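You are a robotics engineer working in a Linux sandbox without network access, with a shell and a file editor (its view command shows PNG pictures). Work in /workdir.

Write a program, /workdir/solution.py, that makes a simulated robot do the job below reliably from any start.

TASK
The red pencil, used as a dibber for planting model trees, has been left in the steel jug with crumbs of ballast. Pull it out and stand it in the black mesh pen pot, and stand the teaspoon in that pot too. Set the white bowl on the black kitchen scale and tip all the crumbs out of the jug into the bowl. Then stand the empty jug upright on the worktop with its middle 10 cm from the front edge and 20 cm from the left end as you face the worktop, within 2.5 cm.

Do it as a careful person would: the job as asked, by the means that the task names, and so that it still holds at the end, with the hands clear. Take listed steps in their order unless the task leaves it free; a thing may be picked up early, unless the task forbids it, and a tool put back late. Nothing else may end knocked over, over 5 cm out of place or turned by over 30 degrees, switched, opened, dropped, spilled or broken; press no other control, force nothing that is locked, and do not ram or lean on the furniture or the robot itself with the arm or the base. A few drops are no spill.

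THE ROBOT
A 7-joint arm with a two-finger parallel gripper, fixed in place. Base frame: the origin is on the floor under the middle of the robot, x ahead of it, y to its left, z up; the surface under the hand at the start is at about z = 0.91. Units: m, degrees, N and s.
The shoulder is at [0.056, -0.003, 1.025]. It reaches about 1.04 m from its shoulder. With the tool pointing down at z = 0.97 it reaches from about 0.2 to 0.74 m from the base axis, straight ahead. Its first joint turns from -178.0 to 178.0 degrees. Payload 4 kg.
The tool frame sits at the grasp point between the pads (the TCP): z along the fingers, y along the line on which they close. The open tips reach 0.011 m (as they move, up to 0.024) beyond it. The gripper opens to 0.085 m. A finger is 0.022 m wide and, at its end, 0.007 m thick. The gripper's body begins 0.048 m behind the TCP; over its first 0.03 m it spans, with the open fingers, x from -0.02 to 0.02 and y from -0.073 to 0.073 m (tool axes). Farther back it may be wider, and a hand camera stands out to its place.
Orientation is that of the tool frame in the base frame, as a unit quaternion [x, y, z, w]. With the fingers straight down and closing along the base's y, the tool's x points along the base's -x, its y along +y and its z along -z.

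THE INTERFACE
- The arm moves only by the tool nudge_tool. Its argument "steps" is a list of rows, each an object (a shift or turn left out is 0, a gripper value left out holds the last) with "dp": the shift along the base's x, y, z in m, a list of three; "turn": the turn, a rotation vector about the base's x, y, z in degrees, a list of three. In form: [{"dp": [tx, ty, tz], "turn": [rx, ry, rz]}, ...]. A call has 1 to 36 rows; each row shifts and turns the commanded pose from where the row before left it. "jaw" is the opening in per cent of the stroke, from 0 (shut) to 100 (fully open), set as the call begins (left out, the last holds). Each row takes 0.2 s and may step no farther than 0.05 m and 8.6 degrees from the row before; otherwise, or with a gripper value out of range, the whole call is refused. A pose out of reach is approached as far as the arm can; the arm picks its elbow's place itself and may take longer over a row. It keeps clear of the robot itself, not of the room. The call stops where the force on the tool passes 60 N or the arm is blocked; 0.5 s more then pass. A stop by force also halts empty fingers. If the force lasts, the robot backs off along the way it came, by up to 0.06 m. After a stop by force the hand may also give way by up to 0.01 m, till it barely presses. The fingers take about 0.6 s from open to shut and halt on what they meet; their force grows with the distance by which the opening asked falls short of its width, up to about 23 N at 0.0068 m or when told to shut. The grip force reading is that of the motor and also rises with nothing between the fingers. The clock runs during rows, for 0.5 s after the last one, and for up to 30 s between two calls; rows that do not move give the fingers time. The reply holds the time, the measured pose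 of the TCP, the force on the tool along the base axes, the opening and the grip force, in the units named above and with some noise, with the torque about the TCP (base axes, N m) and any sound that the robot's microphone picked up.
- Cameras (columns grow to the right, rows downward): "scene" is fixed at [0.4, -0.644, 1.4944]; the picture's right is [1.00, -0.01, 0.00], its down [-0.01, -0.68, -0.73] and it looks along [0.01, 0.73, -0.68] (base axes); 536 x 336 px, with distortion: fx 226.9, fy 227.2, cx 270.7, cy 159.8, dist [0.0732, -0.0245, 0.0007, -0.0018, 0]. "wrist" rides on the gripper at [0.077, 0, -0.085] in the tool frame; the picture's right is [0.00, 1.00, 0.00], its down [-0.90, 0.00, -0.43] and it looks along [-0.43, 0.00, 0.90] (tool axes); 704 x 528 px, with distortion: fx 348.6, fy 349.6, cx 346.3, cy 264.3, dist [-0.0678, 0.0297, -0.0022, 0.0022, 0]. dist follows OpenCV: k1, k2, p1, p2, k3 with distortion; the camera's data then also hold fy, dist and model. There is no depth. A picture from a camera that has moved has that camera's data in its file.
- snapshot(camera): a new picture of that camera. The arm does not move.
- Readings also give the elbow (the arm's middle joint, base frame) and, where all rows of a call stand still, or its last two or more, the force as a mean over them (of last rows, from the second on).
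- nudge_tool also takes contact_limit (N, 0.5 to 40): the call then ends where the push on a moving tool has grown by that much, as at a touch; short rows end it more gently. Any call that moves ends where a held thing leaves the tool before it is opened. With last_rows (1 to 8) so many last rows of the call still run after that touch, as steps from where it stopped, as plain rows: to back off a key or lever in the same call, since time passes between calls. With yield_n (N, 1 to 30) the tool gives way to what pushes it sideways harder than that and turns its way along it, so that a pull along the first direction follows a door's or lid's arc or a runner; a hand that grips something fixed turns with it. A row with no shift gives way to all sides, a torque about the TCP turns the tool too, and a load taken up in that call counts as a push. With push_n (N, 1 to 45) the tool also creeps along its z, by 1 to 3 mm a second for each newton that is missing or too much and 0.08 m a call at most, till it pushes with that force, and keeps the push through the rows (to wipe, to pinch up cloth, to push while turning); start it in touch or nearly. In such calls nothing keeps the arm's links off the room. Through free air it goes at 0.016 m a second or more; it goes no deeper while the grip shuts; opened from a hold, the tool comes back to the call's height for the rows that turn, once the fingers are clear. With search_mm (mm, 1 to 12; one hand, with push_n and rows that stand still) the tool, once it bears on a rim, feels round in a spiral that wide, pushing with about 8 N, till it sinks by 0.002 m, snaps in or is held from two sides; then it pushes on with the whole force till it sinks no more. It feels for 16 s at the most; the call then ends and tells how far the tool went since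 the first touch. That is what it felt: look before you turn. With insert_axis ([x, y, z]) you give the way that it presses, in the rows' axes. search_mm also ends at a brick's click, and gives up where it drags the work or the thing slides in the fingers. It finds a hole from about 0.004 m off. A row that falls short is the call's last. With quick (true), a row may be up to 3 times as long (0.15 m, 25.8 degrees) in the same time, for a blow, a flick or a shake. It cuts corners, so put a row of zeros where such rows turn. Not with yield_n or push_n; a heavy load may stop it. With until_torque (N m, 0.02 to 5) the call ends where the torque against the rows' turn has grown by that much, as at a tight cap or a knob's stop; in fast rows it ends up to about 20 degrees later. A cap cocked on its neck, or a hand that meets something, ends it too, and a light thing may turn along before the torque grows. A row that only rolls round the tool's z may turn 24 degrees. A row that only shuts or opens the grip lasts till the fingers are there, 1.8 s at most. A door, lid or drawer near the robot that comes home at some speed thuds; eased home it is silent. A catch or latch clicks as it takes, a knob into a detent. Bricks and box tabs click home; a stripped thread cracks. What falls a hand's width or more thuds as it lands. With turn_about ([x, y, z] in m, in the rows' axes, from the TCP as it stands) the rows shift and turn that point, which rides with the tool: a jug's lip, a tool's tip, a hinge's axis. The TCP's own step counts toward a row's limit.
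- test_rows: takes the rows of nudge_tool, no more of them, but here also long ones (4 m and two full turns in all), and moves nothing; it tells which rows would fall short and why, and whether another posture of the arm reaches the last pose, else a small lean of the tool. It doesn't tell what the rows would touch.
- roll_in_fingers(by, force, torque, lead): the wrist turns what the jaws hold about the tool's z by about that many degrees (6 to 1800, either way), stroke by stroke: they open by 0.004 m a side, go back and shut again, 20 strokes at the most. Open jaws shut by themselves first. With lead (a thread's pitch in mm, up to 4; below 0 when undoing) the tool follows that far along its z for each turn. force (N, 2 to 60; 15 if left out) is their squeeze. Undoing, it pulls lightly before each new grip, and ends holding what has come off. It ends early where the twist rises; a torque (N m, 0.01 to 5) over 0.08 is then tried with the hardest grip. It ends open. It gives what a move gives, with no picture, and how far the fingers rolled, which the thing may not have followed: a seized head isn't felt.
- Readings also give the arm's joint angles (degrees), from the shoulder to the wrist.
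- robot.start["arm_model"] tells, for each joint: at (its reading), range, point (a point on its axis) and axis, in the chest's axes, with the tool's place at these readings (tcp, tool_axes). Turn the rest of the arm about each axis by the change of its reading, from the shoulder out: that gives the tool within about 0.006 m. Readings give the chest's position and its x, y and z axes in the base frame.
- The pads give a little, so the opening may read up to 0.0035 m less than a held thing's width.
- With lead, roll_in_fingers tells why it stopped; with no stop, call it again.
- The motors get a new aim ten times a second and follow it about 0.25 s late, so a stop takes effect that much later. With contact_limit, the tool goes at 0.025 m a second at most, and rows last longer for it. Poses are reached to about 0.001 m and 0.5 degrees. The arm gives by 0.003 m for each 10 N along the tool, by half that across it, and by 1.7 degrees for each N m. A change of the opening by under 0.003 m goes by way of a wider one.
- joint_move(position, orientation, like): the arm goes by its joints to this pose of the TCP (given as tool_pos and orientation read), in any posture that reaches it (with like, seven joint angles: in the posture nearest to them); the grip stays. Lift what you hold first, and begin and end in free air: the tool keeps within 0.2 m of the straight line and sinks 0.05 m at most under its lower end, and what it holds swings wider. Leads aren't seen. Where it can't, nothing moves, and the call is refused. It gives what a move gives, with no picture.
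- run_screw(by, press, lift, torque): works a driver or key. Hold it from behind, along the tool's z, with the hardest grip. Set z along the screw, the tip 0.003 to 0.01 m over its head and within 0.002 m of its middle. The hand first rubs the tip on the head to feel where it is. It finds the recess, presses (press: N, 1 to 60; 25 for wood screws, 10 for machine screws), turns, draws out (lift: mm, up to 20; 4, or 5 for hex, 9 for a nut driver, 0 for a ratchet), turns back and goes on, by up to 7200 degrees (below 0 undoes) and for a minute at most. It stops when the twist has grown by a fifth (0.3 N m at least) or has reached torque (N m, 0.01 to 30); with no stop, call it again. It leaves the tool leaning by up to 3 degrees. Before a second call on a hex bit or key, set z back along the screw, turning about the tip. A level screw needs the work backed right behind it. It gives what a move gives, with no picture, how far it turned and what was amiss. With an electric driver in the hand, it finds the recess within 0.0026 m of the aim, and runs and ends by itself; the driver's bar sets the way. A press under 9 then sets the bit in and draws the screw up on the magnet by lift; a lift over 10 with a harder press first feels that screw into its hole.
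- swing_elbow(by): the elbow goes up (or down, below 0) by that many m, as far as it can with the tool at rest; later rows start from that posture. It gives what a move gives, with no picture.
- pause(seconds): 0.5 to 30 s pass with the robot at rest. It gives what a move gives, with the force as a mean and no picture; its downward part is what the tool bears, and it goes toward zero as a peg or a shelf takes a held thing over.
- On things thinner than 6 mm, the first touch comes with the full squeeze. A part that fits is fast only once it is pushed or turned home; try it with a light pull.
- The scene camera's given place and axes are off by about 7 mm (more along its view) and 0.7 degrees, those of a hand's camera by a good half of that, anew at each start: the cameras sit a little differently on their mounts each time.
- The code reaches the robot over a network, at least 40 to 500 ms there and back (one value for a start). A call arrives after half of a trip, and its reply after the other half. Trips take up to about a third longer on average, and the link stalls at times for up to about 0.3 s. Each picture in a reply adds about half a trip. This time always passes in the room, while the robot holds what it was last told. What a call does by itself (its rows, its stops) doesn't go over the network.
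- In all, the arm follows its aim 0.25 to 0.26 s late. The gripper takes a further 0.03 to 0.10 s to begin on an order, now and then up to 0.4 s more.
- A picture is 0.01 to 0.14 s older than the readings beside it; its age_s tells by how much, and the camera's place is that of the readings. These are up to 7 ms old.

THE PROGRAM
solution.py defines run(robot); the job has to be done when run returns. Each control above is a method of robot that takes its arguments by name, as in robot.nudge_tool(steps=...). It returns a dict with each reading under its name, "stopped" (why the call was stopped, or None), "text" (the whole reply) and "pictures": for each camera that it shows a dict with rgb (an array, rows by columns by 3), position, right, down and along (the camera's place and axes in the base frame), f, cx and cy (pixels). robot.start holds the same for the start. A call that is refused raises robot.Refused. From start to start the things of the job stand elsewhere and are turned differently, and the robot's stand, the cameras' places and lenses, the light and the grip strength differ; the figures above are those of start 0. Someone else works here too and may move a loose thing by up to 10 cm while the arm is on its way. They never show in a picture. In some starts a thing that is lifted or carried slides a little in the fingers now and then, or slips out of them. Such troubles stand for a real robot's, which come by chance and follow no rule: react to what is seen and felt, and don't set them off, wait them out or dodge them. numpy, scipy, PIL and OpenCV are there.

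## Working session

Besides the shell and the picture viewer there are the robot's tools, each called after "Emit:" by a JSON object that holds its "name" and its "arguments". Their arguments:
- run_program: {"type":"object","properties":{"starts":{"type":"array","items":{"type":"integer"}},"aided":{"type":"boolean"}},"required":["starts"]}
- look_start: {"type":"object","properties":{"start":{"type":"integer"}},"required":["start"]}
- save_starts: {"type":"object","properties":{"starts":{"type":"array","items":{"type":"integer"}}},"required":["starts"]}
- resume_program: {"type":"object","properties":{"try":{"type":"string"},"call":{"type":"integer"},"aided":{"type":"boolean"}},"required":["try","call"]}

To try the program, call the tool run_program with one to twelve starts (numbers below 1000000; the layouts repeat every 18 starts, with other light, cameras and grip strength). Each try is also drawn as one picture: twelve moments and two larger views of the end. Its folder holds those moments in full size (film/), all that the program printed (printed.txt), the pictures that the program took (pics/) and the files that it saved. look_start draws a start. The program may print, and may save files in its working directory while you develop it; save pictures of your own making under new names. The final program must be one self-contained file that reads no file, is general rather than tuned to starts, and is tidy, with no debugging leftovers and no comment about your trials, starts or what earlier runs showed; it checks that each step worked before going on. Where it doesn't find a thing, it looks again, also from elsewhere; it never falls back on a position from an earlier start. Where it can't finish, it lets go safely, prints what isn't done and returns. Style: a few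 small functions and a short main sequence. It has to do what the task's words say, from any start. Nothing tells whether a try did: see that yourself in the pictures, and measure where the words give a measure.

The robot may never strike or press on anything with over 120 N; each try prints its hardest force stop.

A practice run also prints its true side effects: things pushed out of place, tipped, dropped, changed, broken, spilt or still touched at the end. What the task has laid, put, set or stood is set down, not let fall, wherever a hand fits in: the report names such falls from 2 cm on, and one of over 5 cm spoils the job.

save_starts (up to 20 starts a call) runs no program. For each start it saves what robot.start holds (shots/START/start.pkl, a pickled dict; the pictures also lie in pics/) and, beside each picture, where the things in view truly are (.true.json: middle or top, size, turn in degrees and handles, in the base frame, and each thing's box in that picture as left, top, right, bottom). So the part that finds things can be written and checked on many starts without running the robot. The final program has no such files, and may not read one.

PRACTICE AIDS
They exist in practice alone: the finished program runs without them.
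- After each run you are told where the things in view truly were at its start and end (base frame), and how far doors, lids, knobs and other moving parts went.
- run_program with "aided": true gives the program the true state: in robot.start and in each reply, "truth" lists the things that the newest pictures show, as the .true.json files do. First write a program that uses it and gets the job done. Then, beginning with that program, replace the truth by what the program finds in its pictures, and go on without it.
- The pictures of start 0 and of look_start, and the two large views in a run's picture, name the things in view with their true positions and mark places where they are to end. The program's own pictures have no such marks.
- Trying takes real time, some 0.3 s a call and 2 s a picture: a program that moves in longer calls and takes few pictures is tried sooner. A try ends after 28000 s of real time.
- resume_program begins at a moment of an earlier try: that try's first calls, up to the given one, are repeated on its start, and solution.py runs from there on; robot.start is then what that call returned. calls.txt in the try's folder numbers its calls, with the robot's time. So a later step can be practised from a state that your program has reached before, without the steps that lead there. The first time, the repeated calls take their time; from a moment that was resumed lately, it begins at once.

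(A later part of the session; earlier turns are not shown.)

```bash
cd /workdir; sed -n '17,$p' runs/045_start909/log.txt | sed 's/ tilt [0-9]*\/\([0-9None]*\).*/ truetilt \1/' | cut -c1-150
```

```text
 search pencil n6 0.76 [573 285 1033] err[-2.5 -4.9 -0.0] yaw -103/-102 slope 16 truetilt 20
 in jug 0.44 [579 254 990] err[4.0 -36 -43] yaw -90/-102 slope 50 truetilt 20
 go #24 t67 n12 c-1.4 [378 163 1175] -2/16 [31 -3.4 -3.2 88 9.0 83 -35]
 search pen pot n1 0.31 [428 160 910] err[-0.3 0.1 0.0] yaw 0/-23 slope 0 truetilt 0
 go #28 t73 n6 c-1.3 [522 288 1201] -2/16 [37 25 -0.5 48 10 95 -35]
 go #32 t78 n6 c-0.6 [467 296 1174] -7/36 [53 10 -1.3 82 33 71 -11]
 search pencil n2 0.74 [572 284 1032] err[-3.0 -6.4 -0.7] yaw -103/-102 slope 17 truetilt 20
 in jug 0.35 [565 254 988] err[-9.6 -36 -45] yaw -107/-102 slope 49 truetilt 20
 go #36 t91 n6 c3.8 [562 323 1181] -34/29 [59 39 38 37 3.5 98 -144]
 jaw #37 0.022 -> 21.9
 track #40 pencil 0.65 vis 1.00 err[-2.8 -5.7 -0.4] yaw -103/-102 slope 17 truetilt 20
 track #43 pencil 0.38 vis 0.79 err[-2.8 -4.7 1.0] yaw -103/-102 slope 16 truetilt 20
 jaw #45 0 -> 6.7
 load #48 pencil 0.26 gap 6.7 grip [-38 0.0 16] 0/25 err[-2.3 -5.1 -0.1] yaw -103/-102 slope 16 truetilt 20
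 go #50 t111 n71 c3.6 [419 106 1160] 80/43 [-14 3.8 4.0 97 -43 88 -77]
 load #52 pencil 0.17 gap 6.1 grip [-38 0.0 16] 0/25 err[-0.5 -4.3 -3.6] yaw -100/-100 slope 68 truetilt 75
  held #54 pencil gap 6.1 err[-0.5 -4.3 -3.6] yaw -100/-100 slope 68 truetilt 75
 track #54 pen pot 0.23 vis 0.65 err[1.1 0.4 0.0] yaw 0/-23 slope 0 truetilt 0
 touch #57 -0.9 [-0.2 -0.2 0.2] [-10 11 -5.1 114 -49 62 -68]
  held #59 pencil gap 6.1 err[-0.6 -4.7 -2.2] yaw -99/-99 slope 68 truetilt 75
 track #59 pen pot 0.27 vis 0.79 err[-0.1 1.8 0.0] yaw 0/-23 slope 0 truetilt 0
 jaw #60 0.0221 -> 22.0
 go #63 t132 n12 c-1.4 [377 165 1176] -1/16 [30 -3.4 -4.9 88 9.1 83 -35]
 go #67 t138 n15 c-0.5 [316 212 1133] -24/43 [62 0.6 -15 105 42 86 -78]
 go #70 t144 n11 c-1.1 [521 246 1224] -1/16 [33 22 -0.1 48 8.6 97 -31]
 search jug n1 0.48 [571 242 910] err[0.4 -1.0 0.0] yaw -40/-40 slope 0 truetilt 0
 search pen pot n2 0.34 [428 161 910] err[-0.2 1.1 0.0] yaw 0/-23 slope 0 truetilt 0
 in pen pot 0.72 [430 174 981] err[-0.8 -1.4 -4.3] yaw -100/-101 slope 58 truetilt 62
```

```bash
cd /workdir && ls && wc -l parts/*.py && cat build.sh && cat parts/1_*.py parts/2_*.py
```

```text
__pycache__
base.py
build.sh
cam.py
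dev
ex.py
exp.sh
grid.py
kin.py
lay.py
mont.py
parts
pics
runs
shots
solution.py
src
start0
t1.py
tab.py
  136 parts/1_geometry.py
  119 parts/2_things.py
  210 parts/3_vision.py
  185 parts/4_arm.py
  145 parts/5_eye.py
  115 parts/6_plans.py
  215 parts/7_steps.py
 1125 total
#!/bin/sh
cd /workdir; cat parts/[1-7]_*.py > solution.py
[ "$1" = dev ] && cat dev/debug.py >> solution.py
python -m py_compile solution.py && wc -l solution.py
"""Pencil and teaspoon into the pen pot, bowl onto the scale, crumbs into the bowl, jug onto its place.

Things are found in the hand camera's pictures by their outlines and colours. Poses are 4 x 4 matrices.
"""
from bisect import insort
from collections import namedtuple
from contextlib import suppress
from functools import partial
from itertools import combinations, product
from operator import itemgetter

import cv2
import numpy as np
from numpy.linalg import inv, norm
from scipy.optimize import least_squares
from scipy.spatial.transform import Rotation as Rot

UP = np.array([0.0, 0.0, 1.0])
TOP = 0.91          # height of the worktop
TIP = 0.023         # how far the nearly shut fingertips reach beyond the TCP
OPEN = 0.085        # the widest gap
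RELEASE = 0.016     # how much wider the fingers go to let go
MIDDLE, REACH = np.array([0.62, -0.07, TOP]), (0.38, 0.78)    # the area that is searched


class Setback(Exception):
    """A step did not work."""


# ---------------------------------------------------------------- geometry

def unit(v):
    return np.asarray(v, float) / norm(v, axis=-1, keepdims=True)


def heading(degrees):
    angle = np.radians(degrees)
    return np.stack([np.cos(angle), np.sin(angle), 0 * angle], -1)


def bearing(v):
    return np.degrees(np.arctan2(v[1], v[0]))


def slant(toward, tilt):
    """The direction that leans from straight down toward a heading."""
    return heading(toward) * np.sin(np.radians(tilt)) - UP * np.cos(np.radians(tilt))


def frame(origin, z, y):
    pose = np.eye(4)
    x = unit(np.cross(y, z))
    pose[:3] = np.column_stack([x, np.cross(unit(z), x), unit(z), origin])
    return pose


def rod(middle, along):
    """The pose of a long thing, with its x along a direction and its y level."""
    across = np.cross(UP, along)
    return frame(middle, np.cross(along, across), across)


def motion(six):
    """The pose, or poses, for a shift and a rotation vector in degrees."""
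    six = np.asarray(six, float)
    pose = np.tile(np.eye(4), six.shape[:-1] + (1, 1))
    pose[..., :3, :3] = Rot.from_rotvec(six[..., 3:], degrees=True).as_matrix()
    pose[..., :3, 3] = six[..., :3]
    return pose


def upright(place, yaw):
    return motion([*place, 0, 0, yaw])


def shifted(pose, by):
    pose = pose.copy()
    pose[..., :3, 3] += by
    return pose


def turned(pose, axis, degrees, about):
    return shifted(motion([0, 0, 0, *unit(axis) * degrees]) @ shifted(pose, -about), about)


def carried(pose, points):
    """Takes points from a pose's own frame to the frame that the pose is given in."""
    return np.asarray(points) @ np.swapaxes(pose[..., :3, :3], -1, -2) + pose[..., None, :3, 3]


def apart(a, b):
    return norm(a[..., :2, 3] - b[..., :2, 3], axis=-1)


def slants(pose):
    return pose[..., 2, 2] < 0.9999


def outside(a, b):
    """Signed distance from a corner, given how far a point is beyond each of its two sides."""
    return np.hypot(np.maximum(a, 0), np.maximum(b, 0)) + np.minimum(np.maximum(a, b), 0)


def through(keys, step=0.03, angle=7.0):
    """Poses in small steps along straight lines through the key poses."""
    path = [keys[0]]
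    for a, b in zip(keys, keys[1:]):
        move = np.r_[b[:3, 3] - a[:3, 3], Rot.from_matrix(b[:3, :3] @ a[:3, :3].T).as_rotvec(degrees=True)]
        count = int(max(norm(move[:3]) / step, norm(move[3:]) / angle)) + 1
        path.extend(shifted(motion(np.outer(np.arange(1, count + 1) / count, move)) @ shifted(a, -a[:3, 3]), a[:3, 3]))


def ring(radius, z, count=48):
    return heading(np.linspace(0, 360, count + 1)) * np.reshape(radius, (-1, 1)) + z * UP


def line(*corners):
    sides = [np.linspace(a, b, int(norm(np.subtract(b, a)) / 0.005) + 1)[:-1] for a, b in zip(corners, corners[1:])]
    return np.vstack([*sides, corners[-1]])


def plane(middle, reach, step):
    """A level grid of points round a middle."""
    x, y = np.meshgrid(*(np.arange(-r, r, step) for r in reach))
    return np.dstack([x, y, 0 * x]) + middle


def mirrored(curve):
    return [curve, curve * [1, -1, 1]]


def balls(centres, radius):
    return np.column_stack([centres, np.full(len(centres), radius)])


# ---------------------------------------------------------------- the things

class Thing:
    """A thing in its own frame: outline curves, spots of known colour, and the room it takes up.

    Sure is the least score at which it counts as found. A tube is (x, y, inner radius, outer radius, height)
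    and stands upright; the body is made of balls (x, y, z, radius).
    """

    def __init__(self, name, curves, spots, sure, tubes=(), body=(), yaws=(0,)):
        self.name, self.spots, self.sure, self.yaws = name, spots, sure, yaws
        self.tubes, self.body = np.reshape(tubes, (-1, 5)), np.reshape(body, (-1, 4))
        self.points = np.vstack([(curve[1:] + curve[:-1]) / 2 for curve in curves])
        self.level = np.median(self.points[:, 2])
        self.tangents = unit(np.vstack([np.diff(curve, axis=0) for curve in curves]))

    def distance(self, points):
        if not len(self.tubes):
            return (norm(points[..., None, :] - self.body[:, :3], axis=-1) - self.body[:, 3]).min(-1, initial=1)
        x, y, inner, outer, height = self.tubes.T
        radial = np.hypot(points[..., :1] - x, points[..., 1:2] - y)
        return outside(np.maximum(radial - outer, inner - radial), points[..., 2:] - height).min(-1)


SPOUTED = 0.039 + 0.009 * np.exp(-np.linspace(-10, 10, 49) ** 2)
HANDLE = line((0.046, 0.007, 0.103), (0.072, 0.007, 0.103))
JUG = Thing('jug', [ring(SPOUTED, 0.115), ring(0.046, 0.005, 24), *mirrored(HANDLE)],
            {'steel': np.vstack([ring(0.03, 0.115, 12), line((-0.042, 0, 0.115), (-0.036, 0, 0.115))])}, 0.3,
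            [(0, 0, 0, 0.04, 0.116), (0, 0, 0, 0.048, 0.06), (-0.036, 0, 0, 0.012, 0.116),
             (0.055, 0, 0, 0.012, 0.104), (0.078, 0, 0, 0.013, 0.102)],
            np.vstack([balls(ring(0.036, 0.014, 8), 0.014), balls(ring(0.022, 0.055, 6), 0.025),
                       balls(ring(0.031, 0.107, 8), 0.01), [(0.07, 0, 0.075, 0.026), (0.058, 0, 0.045, 0.016)]]),
            range(0, 360, 15))
JUG_MIDDLE = np.array([0.01, 0, 0])
POT = Thing('pen pot', [ring(0.039, 0.097), ring(0.036, 0.004, 24)],
            {'dark': np.vstack([ring(0.038, 0.096, 24), ring(0.025, 0.003, 12)])}, 0.18, [(0, 0, 0.036, 0.04, 0.098)])
BOWL = Thing('bowl', [ring(0.0745, 0.067)], {'pale': ring(0.066, 0.067, 16)}, 0.25, [(0, 0, 0, 0.075, 0.068)],
             np.vstack([balls(ring(0.058, 0.052, 10), 0.019), balls(ring(0.028, 0.022, 6), 0.022)]))
DISPLAY = line((-0.097, 0.012, 0.018), (-0.097, 0.023, 0.018), (-0.076, 0.023, 0.018))
SCALE = Thing('scale', [*mirrored(line((-0.09, 0.085, 0.016), (0.09, 0.085, 0.016))),
                        *(line((x, -0.065, 0.016), (x, 0.065, 0.016)) for x in (-0.11, 0.11))],
              {'dark': ring(0.062, 0.018, 16), 'pale': np.vstack(mirrored(DISPLAY))}, 0.2,
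              [(x, y, 0, 0.055, 0.018) for x in (-0.06, 0, 0.06) for y in (-0.035, 0.035)], yaws=range(0, 360, 5))
PAN = np.array([0.018, 0, 0.018])
STEM = line((-0.066, 0, 0.002), (-0.03, 0, 0.006), (0.012, 0, 0.013), (0.022, 0, 0.011))
STEM_SIDE = STEM + np.outer(np.interp(STEM[:, 0], (-0.05, 0.012), (0.0043, 0.0018)), (0, 1, 0))
STEM_END = ring(0.0043, 0, 12)[3:10] + STEM[0] + [0.001, 0, 0]
SCOOP, SCOOP_MIDDLE = ring(1, 0, 24) * [-0.0228, 0.0133, 0], np.array([0.0475, 0, 0.009])
SPOON = Thing('teaspoon', [SCOOP[1:-1] + SCOOP_MIDDLE, STEM_END, *mirrored(STEM_SIDE)],
              {'metal': np.vstack([STEM, 0.7 * SCOOP[::2] + SCOOP_MIDDLE]), 'light': ring(1, 0, 12) * [0.08, 0.025, 0],
               'bare': np.vstack([*mirrored(STEM_SIDE[:-2] + [0, 0.003, 0]), STEM_END - [0.004, 0, 0],
                                  1.25 * SCOOP[2:-2] + SCOOP_MIDDLE])}, 0.2,
              body=np.vstack([balls(STEM[::3], 0.005), balls(0.55 * SCOOP[:-1:6] + SCOOP_MIDDLE, 0.007)]),
              yaws=range(0, 360, 5))
HELD_SPOON = Thing('teaspoon', [SCOOP[1:-1] + SCOOP_MIDDLE, STEM_END, STEM_END, *mirrored(STEM_SIDE)],
                   {'not red': STEM}, 0)
SPOON_TOP = Thing('top of a teaspoon that leans on a rim', [STEM], {}, 1, body=balls(ring(0.027, 0, 8), 0.017))
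SHAFT = line((-0.066, 0, 0), (0.066, 0, 0))
FERRULE = SHAFT[::2] / 22 - [0.072, 0, 0]
PENCIL = Thing('pencil', mirrored(SHAFT + [0, 0.0037, 0]),
               {'red': SHAFT, 'not red': np.vstack([*mirrored(SHAFT[::2] + [0, 0.008, 0]), FERRULE, -FERRULE])}, 0.1,
               body=balls(np.linspace(-1.25 * SHAFT[-1], 1.25 * SHAFT[-1], 15), 0.005))
UPPER = SHAFT[SHAFT[:, 0] < 0]
PENCIL_TOP = Thing('upper half of a pencil that stands in something', mirrored(UPPER + [0, 0.0037, 0]),
                   {'reddish': UPPER, 'not red': np.vstack([*mirrored(UPPER[::2] + [0, 0.008, 0]), FERRULE])}, 0.2)
TINS = Thing('tins', [ring(0.036, 0.143), ring(0.011, 0.143, 12)], {'blue': ring(0.006, 0.143, 6)}, 0.2,
             [(0, 0, 0, 0.038, 0.144)])
GLASS = Thing('glass', [ring(0.039, 0.105)], {'metal': ring(0.012, 0.05, 8), 'bare': ring(0.05, 0.105, 12)}, 0.12,
              [(0, 0, 0, 0.041, 0.107)])
BOX = Thing('box', mirrored(line((-0.085, 0, 0.064), (-0.085, 0.049, 0.064), (0.085, 0.049, 0.064), (0.085, 0, 0.064))),
            {'red': ring(0.035, 0.066, 12)}, 0.15, [(x, 0, 0, 0.056, 0.068) for x in (-0.04, 0, 0.04)],
            yaws=range(0, 180, 10))
CORNER = Thing('corner of the worktop', [line((0, -0.2, 0), (0, 0, 0), (0.2, 0, 0))],
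               {'light': line((0.01, -0.1, 0), (0.01, -0.01, 0), (0.1, -0.01, 0)),
                'not wood': line((-0.02, -0.2, 0), (-0.02, 0.02, 0), (0.2, 0.02, 0))}, 0.35, yaws=(-4, -2, 0, 2, 4))
THINGS = BOWL, SCALE, TINS, BOX, POT, JUG, CORNER, GLASS, SPOON, PENCIL
VESSELS = JUG, BOWL
UNKNOWN = Thing('whatever may stand on the worktop', [SHAFT], {}, 1, [(10.3, 0, 0, 10, TOP + 0.17)])


def hand(gap, thing=None, grip=None):
    """Balls in the tool frame that cover the hand and a thing that it holds; grip is the tool's pose on the thing."""
    side = [(0.005, gap / 2 + 0.002, TIP - 0.007, 0.006), (-0.005, gap / 2 + 0.002, TIP - 0.007, 0.006),
            (0, gap / 2 + 0.004, -0.008, 0.012), (0, gap / 2 + 0.012, -0.034, 0.02), (0, gap / 4 + 0.036, -0.062, 0.019),
            (0, gap / 8 + 0.025, -0.078, 0.02), (0.063, 0.024, -0.163, 0.025),
            (-0.049, 0.008, -0.094, 0.016), (-0.049, 0.008, -0.112, 0.016)]
    middle = [(0, 0, -0.078, 0.028), (0, 0, -0.115, 0.038), (0.085, 0, -0.102, 0.024), (0.058, 0, -0.122, 0.015)]
    wrist = [(0, 0, z, 0.043) for z in np.arange(-0.135, -0.32, -0.035)]
    load = balls(carried(inv(grip), thing.body[:, :3]), thing.body[:, 3]) if thing else np.empty((0, 4))
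    return np.vstack([side, np.multiply(side, [1, -1, 1, 1]), middle, wrist, load])


class Room:
    """Where the things were last seen, and what the arm has to keep clear of."""

    def __init__(self, scene_camera):
        self.scene_camera, self.poses, self.potted = scene_camera, {}, []

    def update(self, thing, pose):
        for content in self.potted * (thing is POT):
            self.poses[content] = shifted(self.poses[content], (pose - self.poses[POT])[:3, 3])
        self.poses[thing] = pose

    @property
    def front(self):
        return self.poses[CORNER][0, 3] if CORNER in self.poses else 0.33

    def clearance(self, centres, radii, ignore=()):
        """The least gap between anything and each row of balls. The worktop, being known well, counts as farther."""
        x, z, camera = centres[..., 0] - self.front, centres[..., 2] - TOP, centres - self.scene_camera
        worktop, wall, cupboard, ceiling = outside(-x, z), 0.59 - x, outside(0.26 - x, 0.5 - z), 0.72 - z
        gaps = [worktop + 0.02 * (worktop > radii), wall, cupboard, ceiling,
                outside(norm(camera[..., :2], axis=-1) - 0.05, -camera[..., 2] - 0.04)]
        for thing, pose in self.poses.items():
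            if thing not in ignore:
                gaps.append(thing.distance(carried(inv(pose), centres)))
        return (np.min(gaps, 0) - radii).min(-1)
```

```bash
cd /workdir && cat parts/3_*.py parts/4_*.py
```

```text
# ---------------------------------------------------------------- seeing

def woody(rgb):
    r, g, b = np.moveaxis(rgb, -1, 0)
    return (r > 1.45 * b) & (r < 2.3 * b) & (g > 0.68 * r)


def colours(rgb):
    """Where a picture, in colours relative to the worktop's, shows each kind of surface."""
    r, g, b = np.moveaxis(cv2.GaussianBlur(rgb, None, 0.7) + 0.02, -1, 0)
    grey = np.uint8(np.clip(100 + 800 * np.log((g + 0.1) / (r + 0.1)) + 600 * np.maximum(0.42 - r, 0), 0, 255))
    metal = np.clip((np.float32(grey) - cv2.medianBlur(grey, 121) - 10) / 30, 0, 1)
    red = (g < 0.68 * r) & (r > 0.15)
    kinds = {'light': g > 0.5, 'dark': g < 0.55, 'pale': (b > 0.9) & (b > 1.25 * r), 'blue': b > 3 * r,
             'steel': (g < 1.1) & ((b > 1.05 * r) | (g < 0.62)), 'metal': metal, 'bare': 1 - metal,
             'red': red, 'not red': ~red, 'reddish': np.clip(5 - 5 * g / r, 0, 1),
             'not wood': np.clip(4 * b / r - 3.6, 0, 1)}
    return {kind: np.float32(mask) for kind, mask in kinds.items()}


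def edges(rgb, faint=0.052):
    """Directions of the edges in brightness and hue, as doubled angles (cos, sin); the length nears 1 at a clear edge."""
    layers = cv2.GaussianBlur(np.dstack([rgb, 7 * np.log((rgb[..., 1] + 0.15) / (rgb[..., 0] + 0.15))]), None, 0.6)
    dx, dy = (cv2.Sobel(layers, cv2.CV_32F, *d) / 8 for d in ((1, 0), (0, 1)))
    xx, yy, xy = (cv2.transform(part, np.ones((1, 4))) for part in (dx * dx, dy * dy, dx * dy))
    strength = np.sqrt(xx + yy) + 1e-6
    return np.dstack([yy - xx, -2 * xy]) / (strength * (strength + faint) + faint ** 2)[..., None]


class View:
    """A picture of the hand camera. What the hand's balls hide is marked as not clear."""

    def __init__(self, picture, tool, mount, wood, shape):
        self.lens = np.array([[picture['f'], 0, picture['cx']], [0, picture['fy'], picture['cy']], [0, 0, 1]])
        self.rgb = cv2.undistort(np.float32(picture['rgb'] / wood), self.lens, np.array(picture['dist']))
        self.camera, self.colours, self.edges = tool @ mount, colours(self.rgb), edges(self.rgb)
        self.clear = np.pad(np.ones(np.subtract(self.rgb.shape[:2], 8), np.float32), 4)
        for seen, radius in zip(carried(inv(mount), shape[:, :3]) @ self.lens.T, shape[:, 3]):
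            if seen[2] > 1.2 * radius:
                size = int(picture['f'] * (radius + 0.004) / seen[2])
                cv2.circle(self.clear, np.int32(seen[:2] / seen[2]), size, 0, -1)

    def project(self, points):
        seen = carried(inv(self.camera), points) @ self.lens.T
        return np.float32(seen[..., :2] / np.maximum(seen[..., 2:], 1e-3))

    def sample(self, image, points):
        return cv2.remap(image, self.project(points), None, cv2.INTER_LINEAR)

    def rays(self, pixels):
        return np.column_stack([pixels, np.ones(len(pixels))]) @ (self.camera[:3, :3] @ inv(self.lens)).T


def meet(origin, rays, point=TOP * UP, normal=UP):
    """Where rays meet a plane."""
    return origin + rays * ((point - origin) @ normal / (rays @ normal))[:, None]


def same_spots(a, b, mask, half=20, reach=30):
    """Pairs of pixels at which two maps show the same patch."""
    marks = cv2.goodFeaturesToTrack(a, 100, 0.05, 16, mask=mask, blockSize=15)
    for mark in () if marks is None else marks[:, 0]:
        patch, area = (cv2.getRectSubPix(image, (2 * r + 1,) * 2, mark) for image, r in ((a, half), (b, half + reach)))
        _, fit, _, where = cv2.minMaxLoc(cv2.matchTemplate(area, patch, cv2.TM_CCOEFF_NORMED))
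        if fit > 0.6:
            yield mark, mark + where - reach


def mount_error(views, wood):
    """The shift and turn of the camera on its mount that makes the grain of the worktop agree between views."""
    step, spread = 0.00125, np.repeat([0.003, 0.3], 3)
    grid, pairs = plane(MIDDLE, REACH, step), []
    maps = [view.sample(view.rgb, grid) * np.float32(wood) for view in views]
    masks = [cv2.erode(np.uint8(woody(rgb) & (rgb[..., 0] > 70)), np.ones((41, 41))) for rgb in maps]
    grain = [np.clip(rgb - cv2.GaussianBlur(rgb, None, 5), -16, 16)[..., 1] for rgb in maps]
    for i, j in combinations(range(len(views)), 2):
        pixels = np.reshape(list(same_spots(grain[i], grain[j], masks[i] & masks[j])), (-1, 2, 2))
        spots = np.swapaxes(grid[0, 0] + step * pixels @ np.eye(2, 3), 0, 1)
        pairs.append([(views[k].camera, carried(inv(views[k].camera), its)) for k, its in zip((i, j), spots)])

    def misfit(six):
        def landed(camera, rays):
            camera = camera @ motion(six * spread)
            return meet(camera[:3, 3], rays @ camera[:3, :3].T)[:, :2].ravel()
        return np.concatenate([(landed(*a) - landed(*b)) / 0.0005 for a, b in pairs] + [six])

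    rough = least_squares(misfit, np.zeros(6), loss='cauchy', f_scale=10).x
    return motion(least_squares(misfit, rough, loss='cauchy').x * spread)


def pooled(views, points, values, unseen=0.0):
    """For each point, the mean of its values over the views that show it."""
    clear = np.array([view.sample(view.clear, points) for view in views])
    return ((clear * values).sum(0) + 0.2 * unseen) / (clear.sum(0) + 0.2)


def share(views, points, kind):
    return pooled(views, points, [view.sample(view.colours[kind], points) for view in views], 0.5)


def visible(thing, views, pose):
    return np.max([view.sample(view.clear, carried(pose, thing.points)[None]) for view in views], 0).mean()


def match(thing, views, poses, blur=0.7):
    """How well each pose explains the views, from 0 to 1."""
    points, ahead = carried(poses, thing.points), carried(poses, thing.points + 0.001 * thing.tangents)
    fits = []
    for view in views:
        along = view.project(ahead) - view.project(points)
        angle = 2 * np.arctan2(along[..., 1], along[..., 0])
        edge = view.sample(cv2.GaussianBlur(view.edges, None, blur), points)
        fits.append(edge[..., 0] * np.cos(angle) + edge[..., 1] * np.sin(angle))
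    shares = [share(views, carried(poses, spots), kind).mean(1) for kind, spots in thing.spots.items()]
    return pooled(views, points, fits).mean(1) * np.prod(shares, 0)


def refine(thing, views, pose, spread=None, pivot=np.eye(4)):
    """The best score and pose near a guess, by ever finer random shifts and turns of a frame on the thing."""
    if spread is None:
        spread = [0.004, 0.004, 0.004, 0, 3, 3] if slants(pose) else [0.004, 0.004, 0, 0, 0, 5 * (len(thing.yaws) > 1)]
    rng = np.random.default_rng(0)
    for size in 0.6 ** np.arange(7):
        steps = rng.normal(size=(120, 6)) * np.linspace(0, size, 120)[:, None] * spread
        poses = pose @ pivot @ motion(steps) @ inv(pivot)
        scores = match(thing, views, poses, 0.6 + 1.5 * size)
        pose = poses[scores.argmax()]
    return scores.max(), pose


def standing(thing, views, middle, reach):
    """Upright poses round a middle at which the thing fits a map made from the views."""
    level, step = thing.level, 0.002
    grid = plane(middle + level * UP, reach, step)
    field = np.array([edges(view.sample(view.rgb, grid), 0.087) for view in views])
    field = [cv2.GaussianBlur(pooled(views, grid, field[..., i]), None, 1) for i in (0, 1)]
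    spots = [(share(views, grid, kind), its) for kind, its in thing.spots.items() if abs(its[:, 2] - level).max() < 0.02]
    flat, maps = abs(thing.points[:, 2] - level) < 0.02, []

    def mean_under(image, points, weights=1):
        cells = np.int32(np.round(carried(upright([0, 0, 0], yaw), points)[:, 1::-1] / step))
        kernel = np.zeros(2 * abs(cells).max(0) + 1)
        np.add.at(kernel, tuple((cells + abs(cells).max(0)).T), weights / len(cells))
        return cv2.filter2D(image, -1, kernel)

    for yaw in thing.yaws:
        angle = 2 * np.radians(bearing(thing.tangents[flat].T) + yaw)
        fit = sum(mean_under(part, thing.points[flat], wave(angle)) for part, wave in zip(field, (np.cos, np.sin)))
        maps.append(fit * np.prod([mean_under(*spot) for spot in spots], 0))
    best, turn = np.max(maps, 0), np.take(thing.yaws, np.argmax(maps, 0))
    peaks = best == cv2.dilate(best, np.ones((5, 5)))
    return motion(np.column_stack([grid[peaks] - level * UP, np.outer(turn[peaks], UP)])[np.argsort(-best[peaks])[:200]])


def red_strokes(view):
    """The rays to the two ends of each long, thin red patch in a view."""
    _, labels, stats, _ = cv2.connectedComponentsWithStats(np.uint8(view.colours['red'] * view.clear))
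    for label in np.flatnonzero(stats[1:, 4] > 50) + 1:
        pixels = np.float32(np.argwhere(labels == label)[:, ::-1])
        along, middle = cv2.fitLine(pixels, cv2.DIST_WELSCH, 0, 0.01, 0.01).reshape(2, 2)
        spans = (pixels - middle) @ along
        if np.ptp(spans) ** 2 > 4 * len(pixels):
            yield view.rays(middle + np.outer([spans.min(), spans.max()], along))


def pencils(views):
    """Poses of a pencil, lying or slanting, that line up with red strokes; x points to its lower end."""
    strokes = [(view.camera[:3, 3], rays) for view in views for rays in red_strokes(view)]
    poses = []
    for eye, rays in strokes:
        ends = meet(eye, rays, (TOP + 0.004) * UP)
        options = [ends, ends[::-1]]
        for other, its in strokes:
            if norm(other - eye) > 0.02:
                ends = meet(eye, rays, other, np.cross(*its))
                options += [ends[np.argsort(-ends[:, 2])]] * bool(TOP + 0.018 < ends[:, 2].max() < TOP + 0.2)
        for high, low in options:
            if low[2] > TOP - 0.01 and 0.04 < norm(high - low) < 0.18:
                poses.append(rod(high + 0.068 * unit(low - high), low - high))
    return np.reshape(poses, (-1, 4, 4))


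def pencil_in(vessel, pose, views):
    """The best score and pose of a pencil that stands on the floor of the pot or jug and leans on its rim."""
    floor, rim = (0.031, ring(0.034, 0.097)) if vessel is POT else (0.04, ring(SPOUTED - 0.004, 0.115))
    feet = np.vstack([ring(radius, 0.008, count)[1:] for radius, count in ((floor, 20), (floor / 2, 10), (0, 1))])
    poses = pose @ np.array([rod(foot + 0.083 * unit(rest - foot), foot - rest) for foot, rest in product(feet, rim)])
    return refine(PENCIL_TOP, views, poses[match(PENCIL_TOP, views, poses, 2).argmax()])


def search(thing, views, allowed, middle=MIDDLE, reach=REACH):
    """The best score and pose of a thing among the allowed places. A pencil is taken to lie flat if in doubt."""
    poses = pencils(views) if thing is PENCIL else standing(thing, views, middle, reach)
    poses = poses[allowed(poses)]
    groups = [its for its in (poses[slants(poses)], poses[~slants(poses)]) if len(its)]
    found = [refine(thing, views, its[i]) for its in groups for i in np.argsort(-match(thing, views, its, 2))[:3]]
    return max(found, key=lambda one: one[0] * (0.75 if slants(one[1]) else 1), default=(0, None))


def holds_crumbs(view, pose):
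    """Whether the jug's floor, as far as it shows through the mouth, is much darker than its wall."""
    def brightness(points):
        eye = (inv(pose) @ view.camera)[:3, 3]
        shown = norm(meet(eye, points - eye, 0.115 * UP)[:, :2], axis=1) < 0.035
        return view.sample(view.rgb, carried(pose, points)[None])[0, shown, 1]

    floor = brightness(np.vstack([ring(radius, 0.005) for radius in (0.01, 0.02, 0.03)]))
    return np.sum(floor < 0.55 * np.median(brightness(ring(0.042, 0.06)))) > 0.3 * len(floor)


# ---------------------------------------------------------------- moving

def ball_joint(turns):
    """Z-Y-Z angles that change smoothly along a path."""
    first = np.unwrap(np.arctan2(turns[:, 1, 2], turns[:, 0, 2]), period=np.pi)
    rest = Rot.from_euler('Z', -first[:, None]).as_matrix() @ turns
    last = np.unwrap(np.arctan2(rest[:, 1, 0], rest[:, 1, 1]))
    return np.degrees(np.column_stack([first, np.arctan2(rest[:, 0, 2], rest[:, 2, 2]), last]))


Way = namedtuple('Way', 'cost keys grip posture gap')
by_cost = itemgetter(0)


class Arm:
    """Plans and makes moves. The load is a held thing and the tool's pose on it; safe is a pose to back off to."""

    def __init__(self, robot, room):
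        self.robot, self.room, self.reading, self.load = robot, room, robot.start, ()
        self.safe, self.tried, self.rng = None, [], np.random.default_rng(0)
        model = robot.start['arm_model']
        points = np.array(model['point'] + [model['tcp']])
        self.shoulder = np.array(robot.start['chest position']) + [*points[0, :2], points[1, 2]]
        self.bones = norm(np.diff(points[1::2], axis=0), axis=1)
        self.limits = np.array(model['range']).T

    @property
    def pose(self):
        return motion([*self.reading['tool_pos'], *Rot.from_quat(self.reading['orientation']).as_rotvec(degrees=True)])

    @property
    def joints(self):
        return np.array(self.reading['joint angles'])

    @property
    def gap(self):
        return self.reading['finger_gap']

    @property
    def shape(self):
        return hand(self.gap, *self.load)

    def forward(self, joints):
        """The elbow's places and the tool's poses."""
        upper = Rot.from_euler('ZYZ', joints[:, :3] * [1, 1, -1], degrees=True)
        fore = upper * Rot.from_euler('Y', joints[:, 3:4], degrees=True)
        tool = fore * Rot.from_euler('ZYZ', joints[:, 4:] * [-1, 1, -1] + [0, 0, 180], degrees=True)
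        elbows = self.shoulder + self.bones[0] * upper.apply(UP)
        places = elbows + self.bones[1] * fore.apply(UP) + self.bones[2] * tool.apply(UP)
        return elbows, motion(np.hstack([places, tool.as_rotvec(degrees=True)]))

    def inverse(self, path):
        """Joint paths for a tool path, with the elbow on top or to either side and the wrist bent either way."""
        a, b, c = self.bones
        reach = path[:, :3, 3] - c * path[:, :3, 2] - self.shoulder
        span = norm(reach, axis=1)
        bend = np.arccos(np.clip((span ** 2 - a * a - b * b) / (2 * a * b), -1, 1))
        lean = np.arccos(reach[:, 2] / span) - np.arctan2(b * np.sin(bend), a + b * np.cos(bend))
        if bend.min() < 0.25 or lean.min() < -0.15:
            return
        on_top = Rot.from_euler('ZY', np.column_stack([np.radians(bearing(reach.T)), lean]))
        for swivel in (0, -30, 30):
            upper = Rot.from_rotvec(unit(reach) * swivel, degrees=True) * on_top
            wrist = (upper * Rot.from_euler('Y', bend[:, None])).inv().as_matrix() @ path[:, :3, :3]
            shoulder = ball_joint(upper.as_matrix())
            if abs(shoulder[0, 2]) > 90:
                shoulder = shoulder * [1, -1, 1] + [180, 0, 180]
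            joints = np.column_stack([shoulder, np.degrees(bend), ball_joint(wrist)]) * [1, 1, -1, 1, -1, 1, -1]
            for either in (joints + [0, 0, 0, 0, 0, 0, 180], joints * [1, 1, 1, 1, 1, -1, 1] + [0, 0, 0, 0, 180, 0, 0]):
                yield either - 360 * np.round(either.mean(0) / 360)

    def forearm_clearance(self, elbows, poses):
        wrists = poses[:, :3, 3] - self.bones[2] * poses[:, :3, 2]
        return np.minimum(self.room.clearance(np.linspace(elbows, wrists, 6, axis=1), 0.055), 2 * elbows[:, 0] + 0.1)

    def sway(self, start, goal):
        """How much the tool tips and rises on the direct way between two postures."""
        attitudes = self.forward(np.linspace(start, goal, 7))[1][:, 2] * [1, 1, 1, 3]
        return norm(attitudes - np.linspace(attitudes[0], attitudes[-1], 7), axis=1).max()

    def rate(self, keys, shape, load, ignore, origin):
        """The cost of a straight path through key poses, and the posture to begin it in."""
        path, best = through(keys), (np.inf, None)
        free = self.room.clearance(carried(path, shape[:, :3]), shape[:, 3], ignore).min()
        for joints in self.inverse(path) if free > 0 else ():
            spare = max(np.minimum(joints - self.limits[0], self.limits[1] - joints).min() - 4, 1e-3)
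            cost = 3 / spare + 0.006 / free + abs(joints[0] - origin).max() / 400 + abs(joints[0, 2]) / 300
            if len(path) > 1:
                cost += 6 / (abs(joints[:, 5]).min() + 2) + abs(np.diff(joints, axis=0)).max() / 40
            if load and cost < best[0]:
                cost += (12 if load[0] in VESSELS else 1) * self.sway(origin, joints[0]) ** 2
            if cost < min(best[0], 20):
                cost += 0.006 / max(self.forearm_clearance(*self.forward(joints)).min(), 1e-6)
                best = (cost, joints[0]) if cost < best[0] else best
        return best

    def ranked(self, options, gap=None, load=None, ignore=(), count=6, origin=None):
        """The best workable ways among options of (cost, key poses, grip), the best first."""
        load, origin = self.load if load is None else load, self.joints if origin is None else origin
        shape, ways = hand(gap or self.gap, *load), []
        for cost, keys, grip in sorted(options, key=by_cost):
            if len(ways) >= count and ways[count - 1].cost < cost + 0.6:
                break
            strain, posture = self.rate(keys, shape, load, ignore, origin)
            if strain < 20:
                insort(ways, Way(cost + strain, keys, grip, posture, gap), key=by_cost)
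        return ways

    def route(self, goal):
        """Postures on a clear path to a goal posture. A load stays low and over the worktop, and a vessel level."""
        start, shape = self.joints, self.shape
        via = middle = (start + goal) / 2
        parts, spread = np.linspace(0, 1, 40)[:, None], [15, 20, 10, 25, 40, 40, 40]
        for size in (1, 0.6, 0.3):
            vias = via + self.rng.normal(size=(100, 7)) * np.linspace(0, size, 100)[:, None] * spread
            vias = np.clip(vias, *(self.limits + [[8], [-8]]))[:, None]
            paths = start + (goal - start) * parts + (vias - middle) * (1 - abs(2 * parts - 1))
            elbows, poses = self.forward(paths.reshape(-1, 7))
            gaps = np.minimum(self.room.clearance(carried(poses, shape[:, :3]), shape[:, 3]),
                              self.forearm_clearance(elbows, poses) + 0.02).reshape(100, -1)
            ends = np.minimum(gaps[:, :1] + 0.15 * parts.T, gaps[:, -1:] + 0.15 * (1 - parts.T))
            wanted = np.minimum(ends, 0.035 if self.load else 0.08)
            costs = 200 * (wanted - gaps).max(1) + 200 * np.maximum(0.015 - gaps, 0).max(1)
            costs += norm(np.diff(paths, axis=1), axis=2).sum(1) / 200
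            if self.load:
                held = (poses @ inv(self.load[1])).reshape(100, -1, 4, 4)
                overhang = np.maximum(self.room.front + 0.08 - held[..., 0, 3], 0)
                costs += 15 * held[..., 2, 3].max(1) + 30 * overhang.mean(1)
                costs += 40 * (1 - held[..., 2, 2].min(1)) * (self.load[0] in VESSELS)
            via, gap = vias[costs.argmin(), 0], gaps[costs.argmin()]
        if gap.min() < min(gap[0], gap[-1], 0.004) - 0.002:
            return []
        legs = [(start, via), (via, goal)] if abs(via - middle).max() > 1 else [(start, goal)]
        return np.vstack([np.linspace(a, b, int(abs(b - a).max() / 70) + 2)[1:] for a, b in legs])

    def start_on(self, ways):
        """Goes to the first pose of the best way that the arm can get to, and returns that way."""
        self.safe = None
        for way in ways[:6]:
            stops = self.route(way.posture)
            if len(stops):
                with suppress(self.robot.Refused):
                    for posture, pose in zip(stops, [*self.forward(stops)[1][:-1], way.keys[0]]):
                        self.note(self.robot.joint_move(position=pose[:3, 3].tolist(), like=posture.tolist(),
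                                                        orientation=Rot.from_matrix(pose[:3, :3]).as_quat().tolist()))
                    self.safe = way.keys[0]
                    return way
        raise Setback('the arm finds no way there')

    def note(self, reading, touch=False):
        """Takes in the reply to a move and tells whether it ended at a touch."""
        self.reading, stop = reading, reading['stopped']
        if self.load and (self.gap < 0.0015 or 'left the tool' in str(stop)):
            thing, grip = self.load
            self.room.poses[thing], self.load = upright([*(self.pose @ inv(grip))[:2, 3], TOP], 0), ()
            raise Setback(f'the {thing.name} slipped out of the fingers')
        if stop and not touch:
            raise Setback(stop)
        return bool(stop)

    def follow(self, *keys, step=0.03, angle=7.0, **options):
        """Moves along straight lines through key poses and tells whether a touch ended the move."""
        path = through([self.pose, *keys], step, angle)
        turns = Rot.from_matrix(path[1:, :3, :3] @ np.swapaxes(path[:-1, :3, :3], 1, 2)).as_rotvec(degrees=True)
        rows = [{'dp': dp.tolist(), 'turn': turn.tolist()} for dp, turn in zip(np.diff(path[:, :3, 3], axis=0), turns)]
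        for first in range(0, len(rows), 36):
            if self.note(self.robot.nudge_tool(steps=rows[first:first + 36], **options), 'contact_limit' in options):
                return True
        return False

    def touch_down(self, goal, beyond, force=2.5):
        """Lowers the tool gently to a touch near a pose, or a little beyond it. Returns how far above it that was."""
        if not self.follow(shifted(goal, 0.006 * UP), step=0.005, contact_limit=4):
            self.follow(shifted(goal, -beyond * UP), step=0.001, contact_limit=force)
        return (self.pose - goal)[2, 3]

    def raise_elbow(self):
        if self.reading['elbow'][2] < TOP + 0.3:
            self.note(self.robot.swing_elbow(by=0.2))

    def jaw(self, gap):
        self.load = ()
        self.note(self.robot.nudge_tool(steps=[{}] * 2, jaw=100 * gap / OPEN), touch=True)
```

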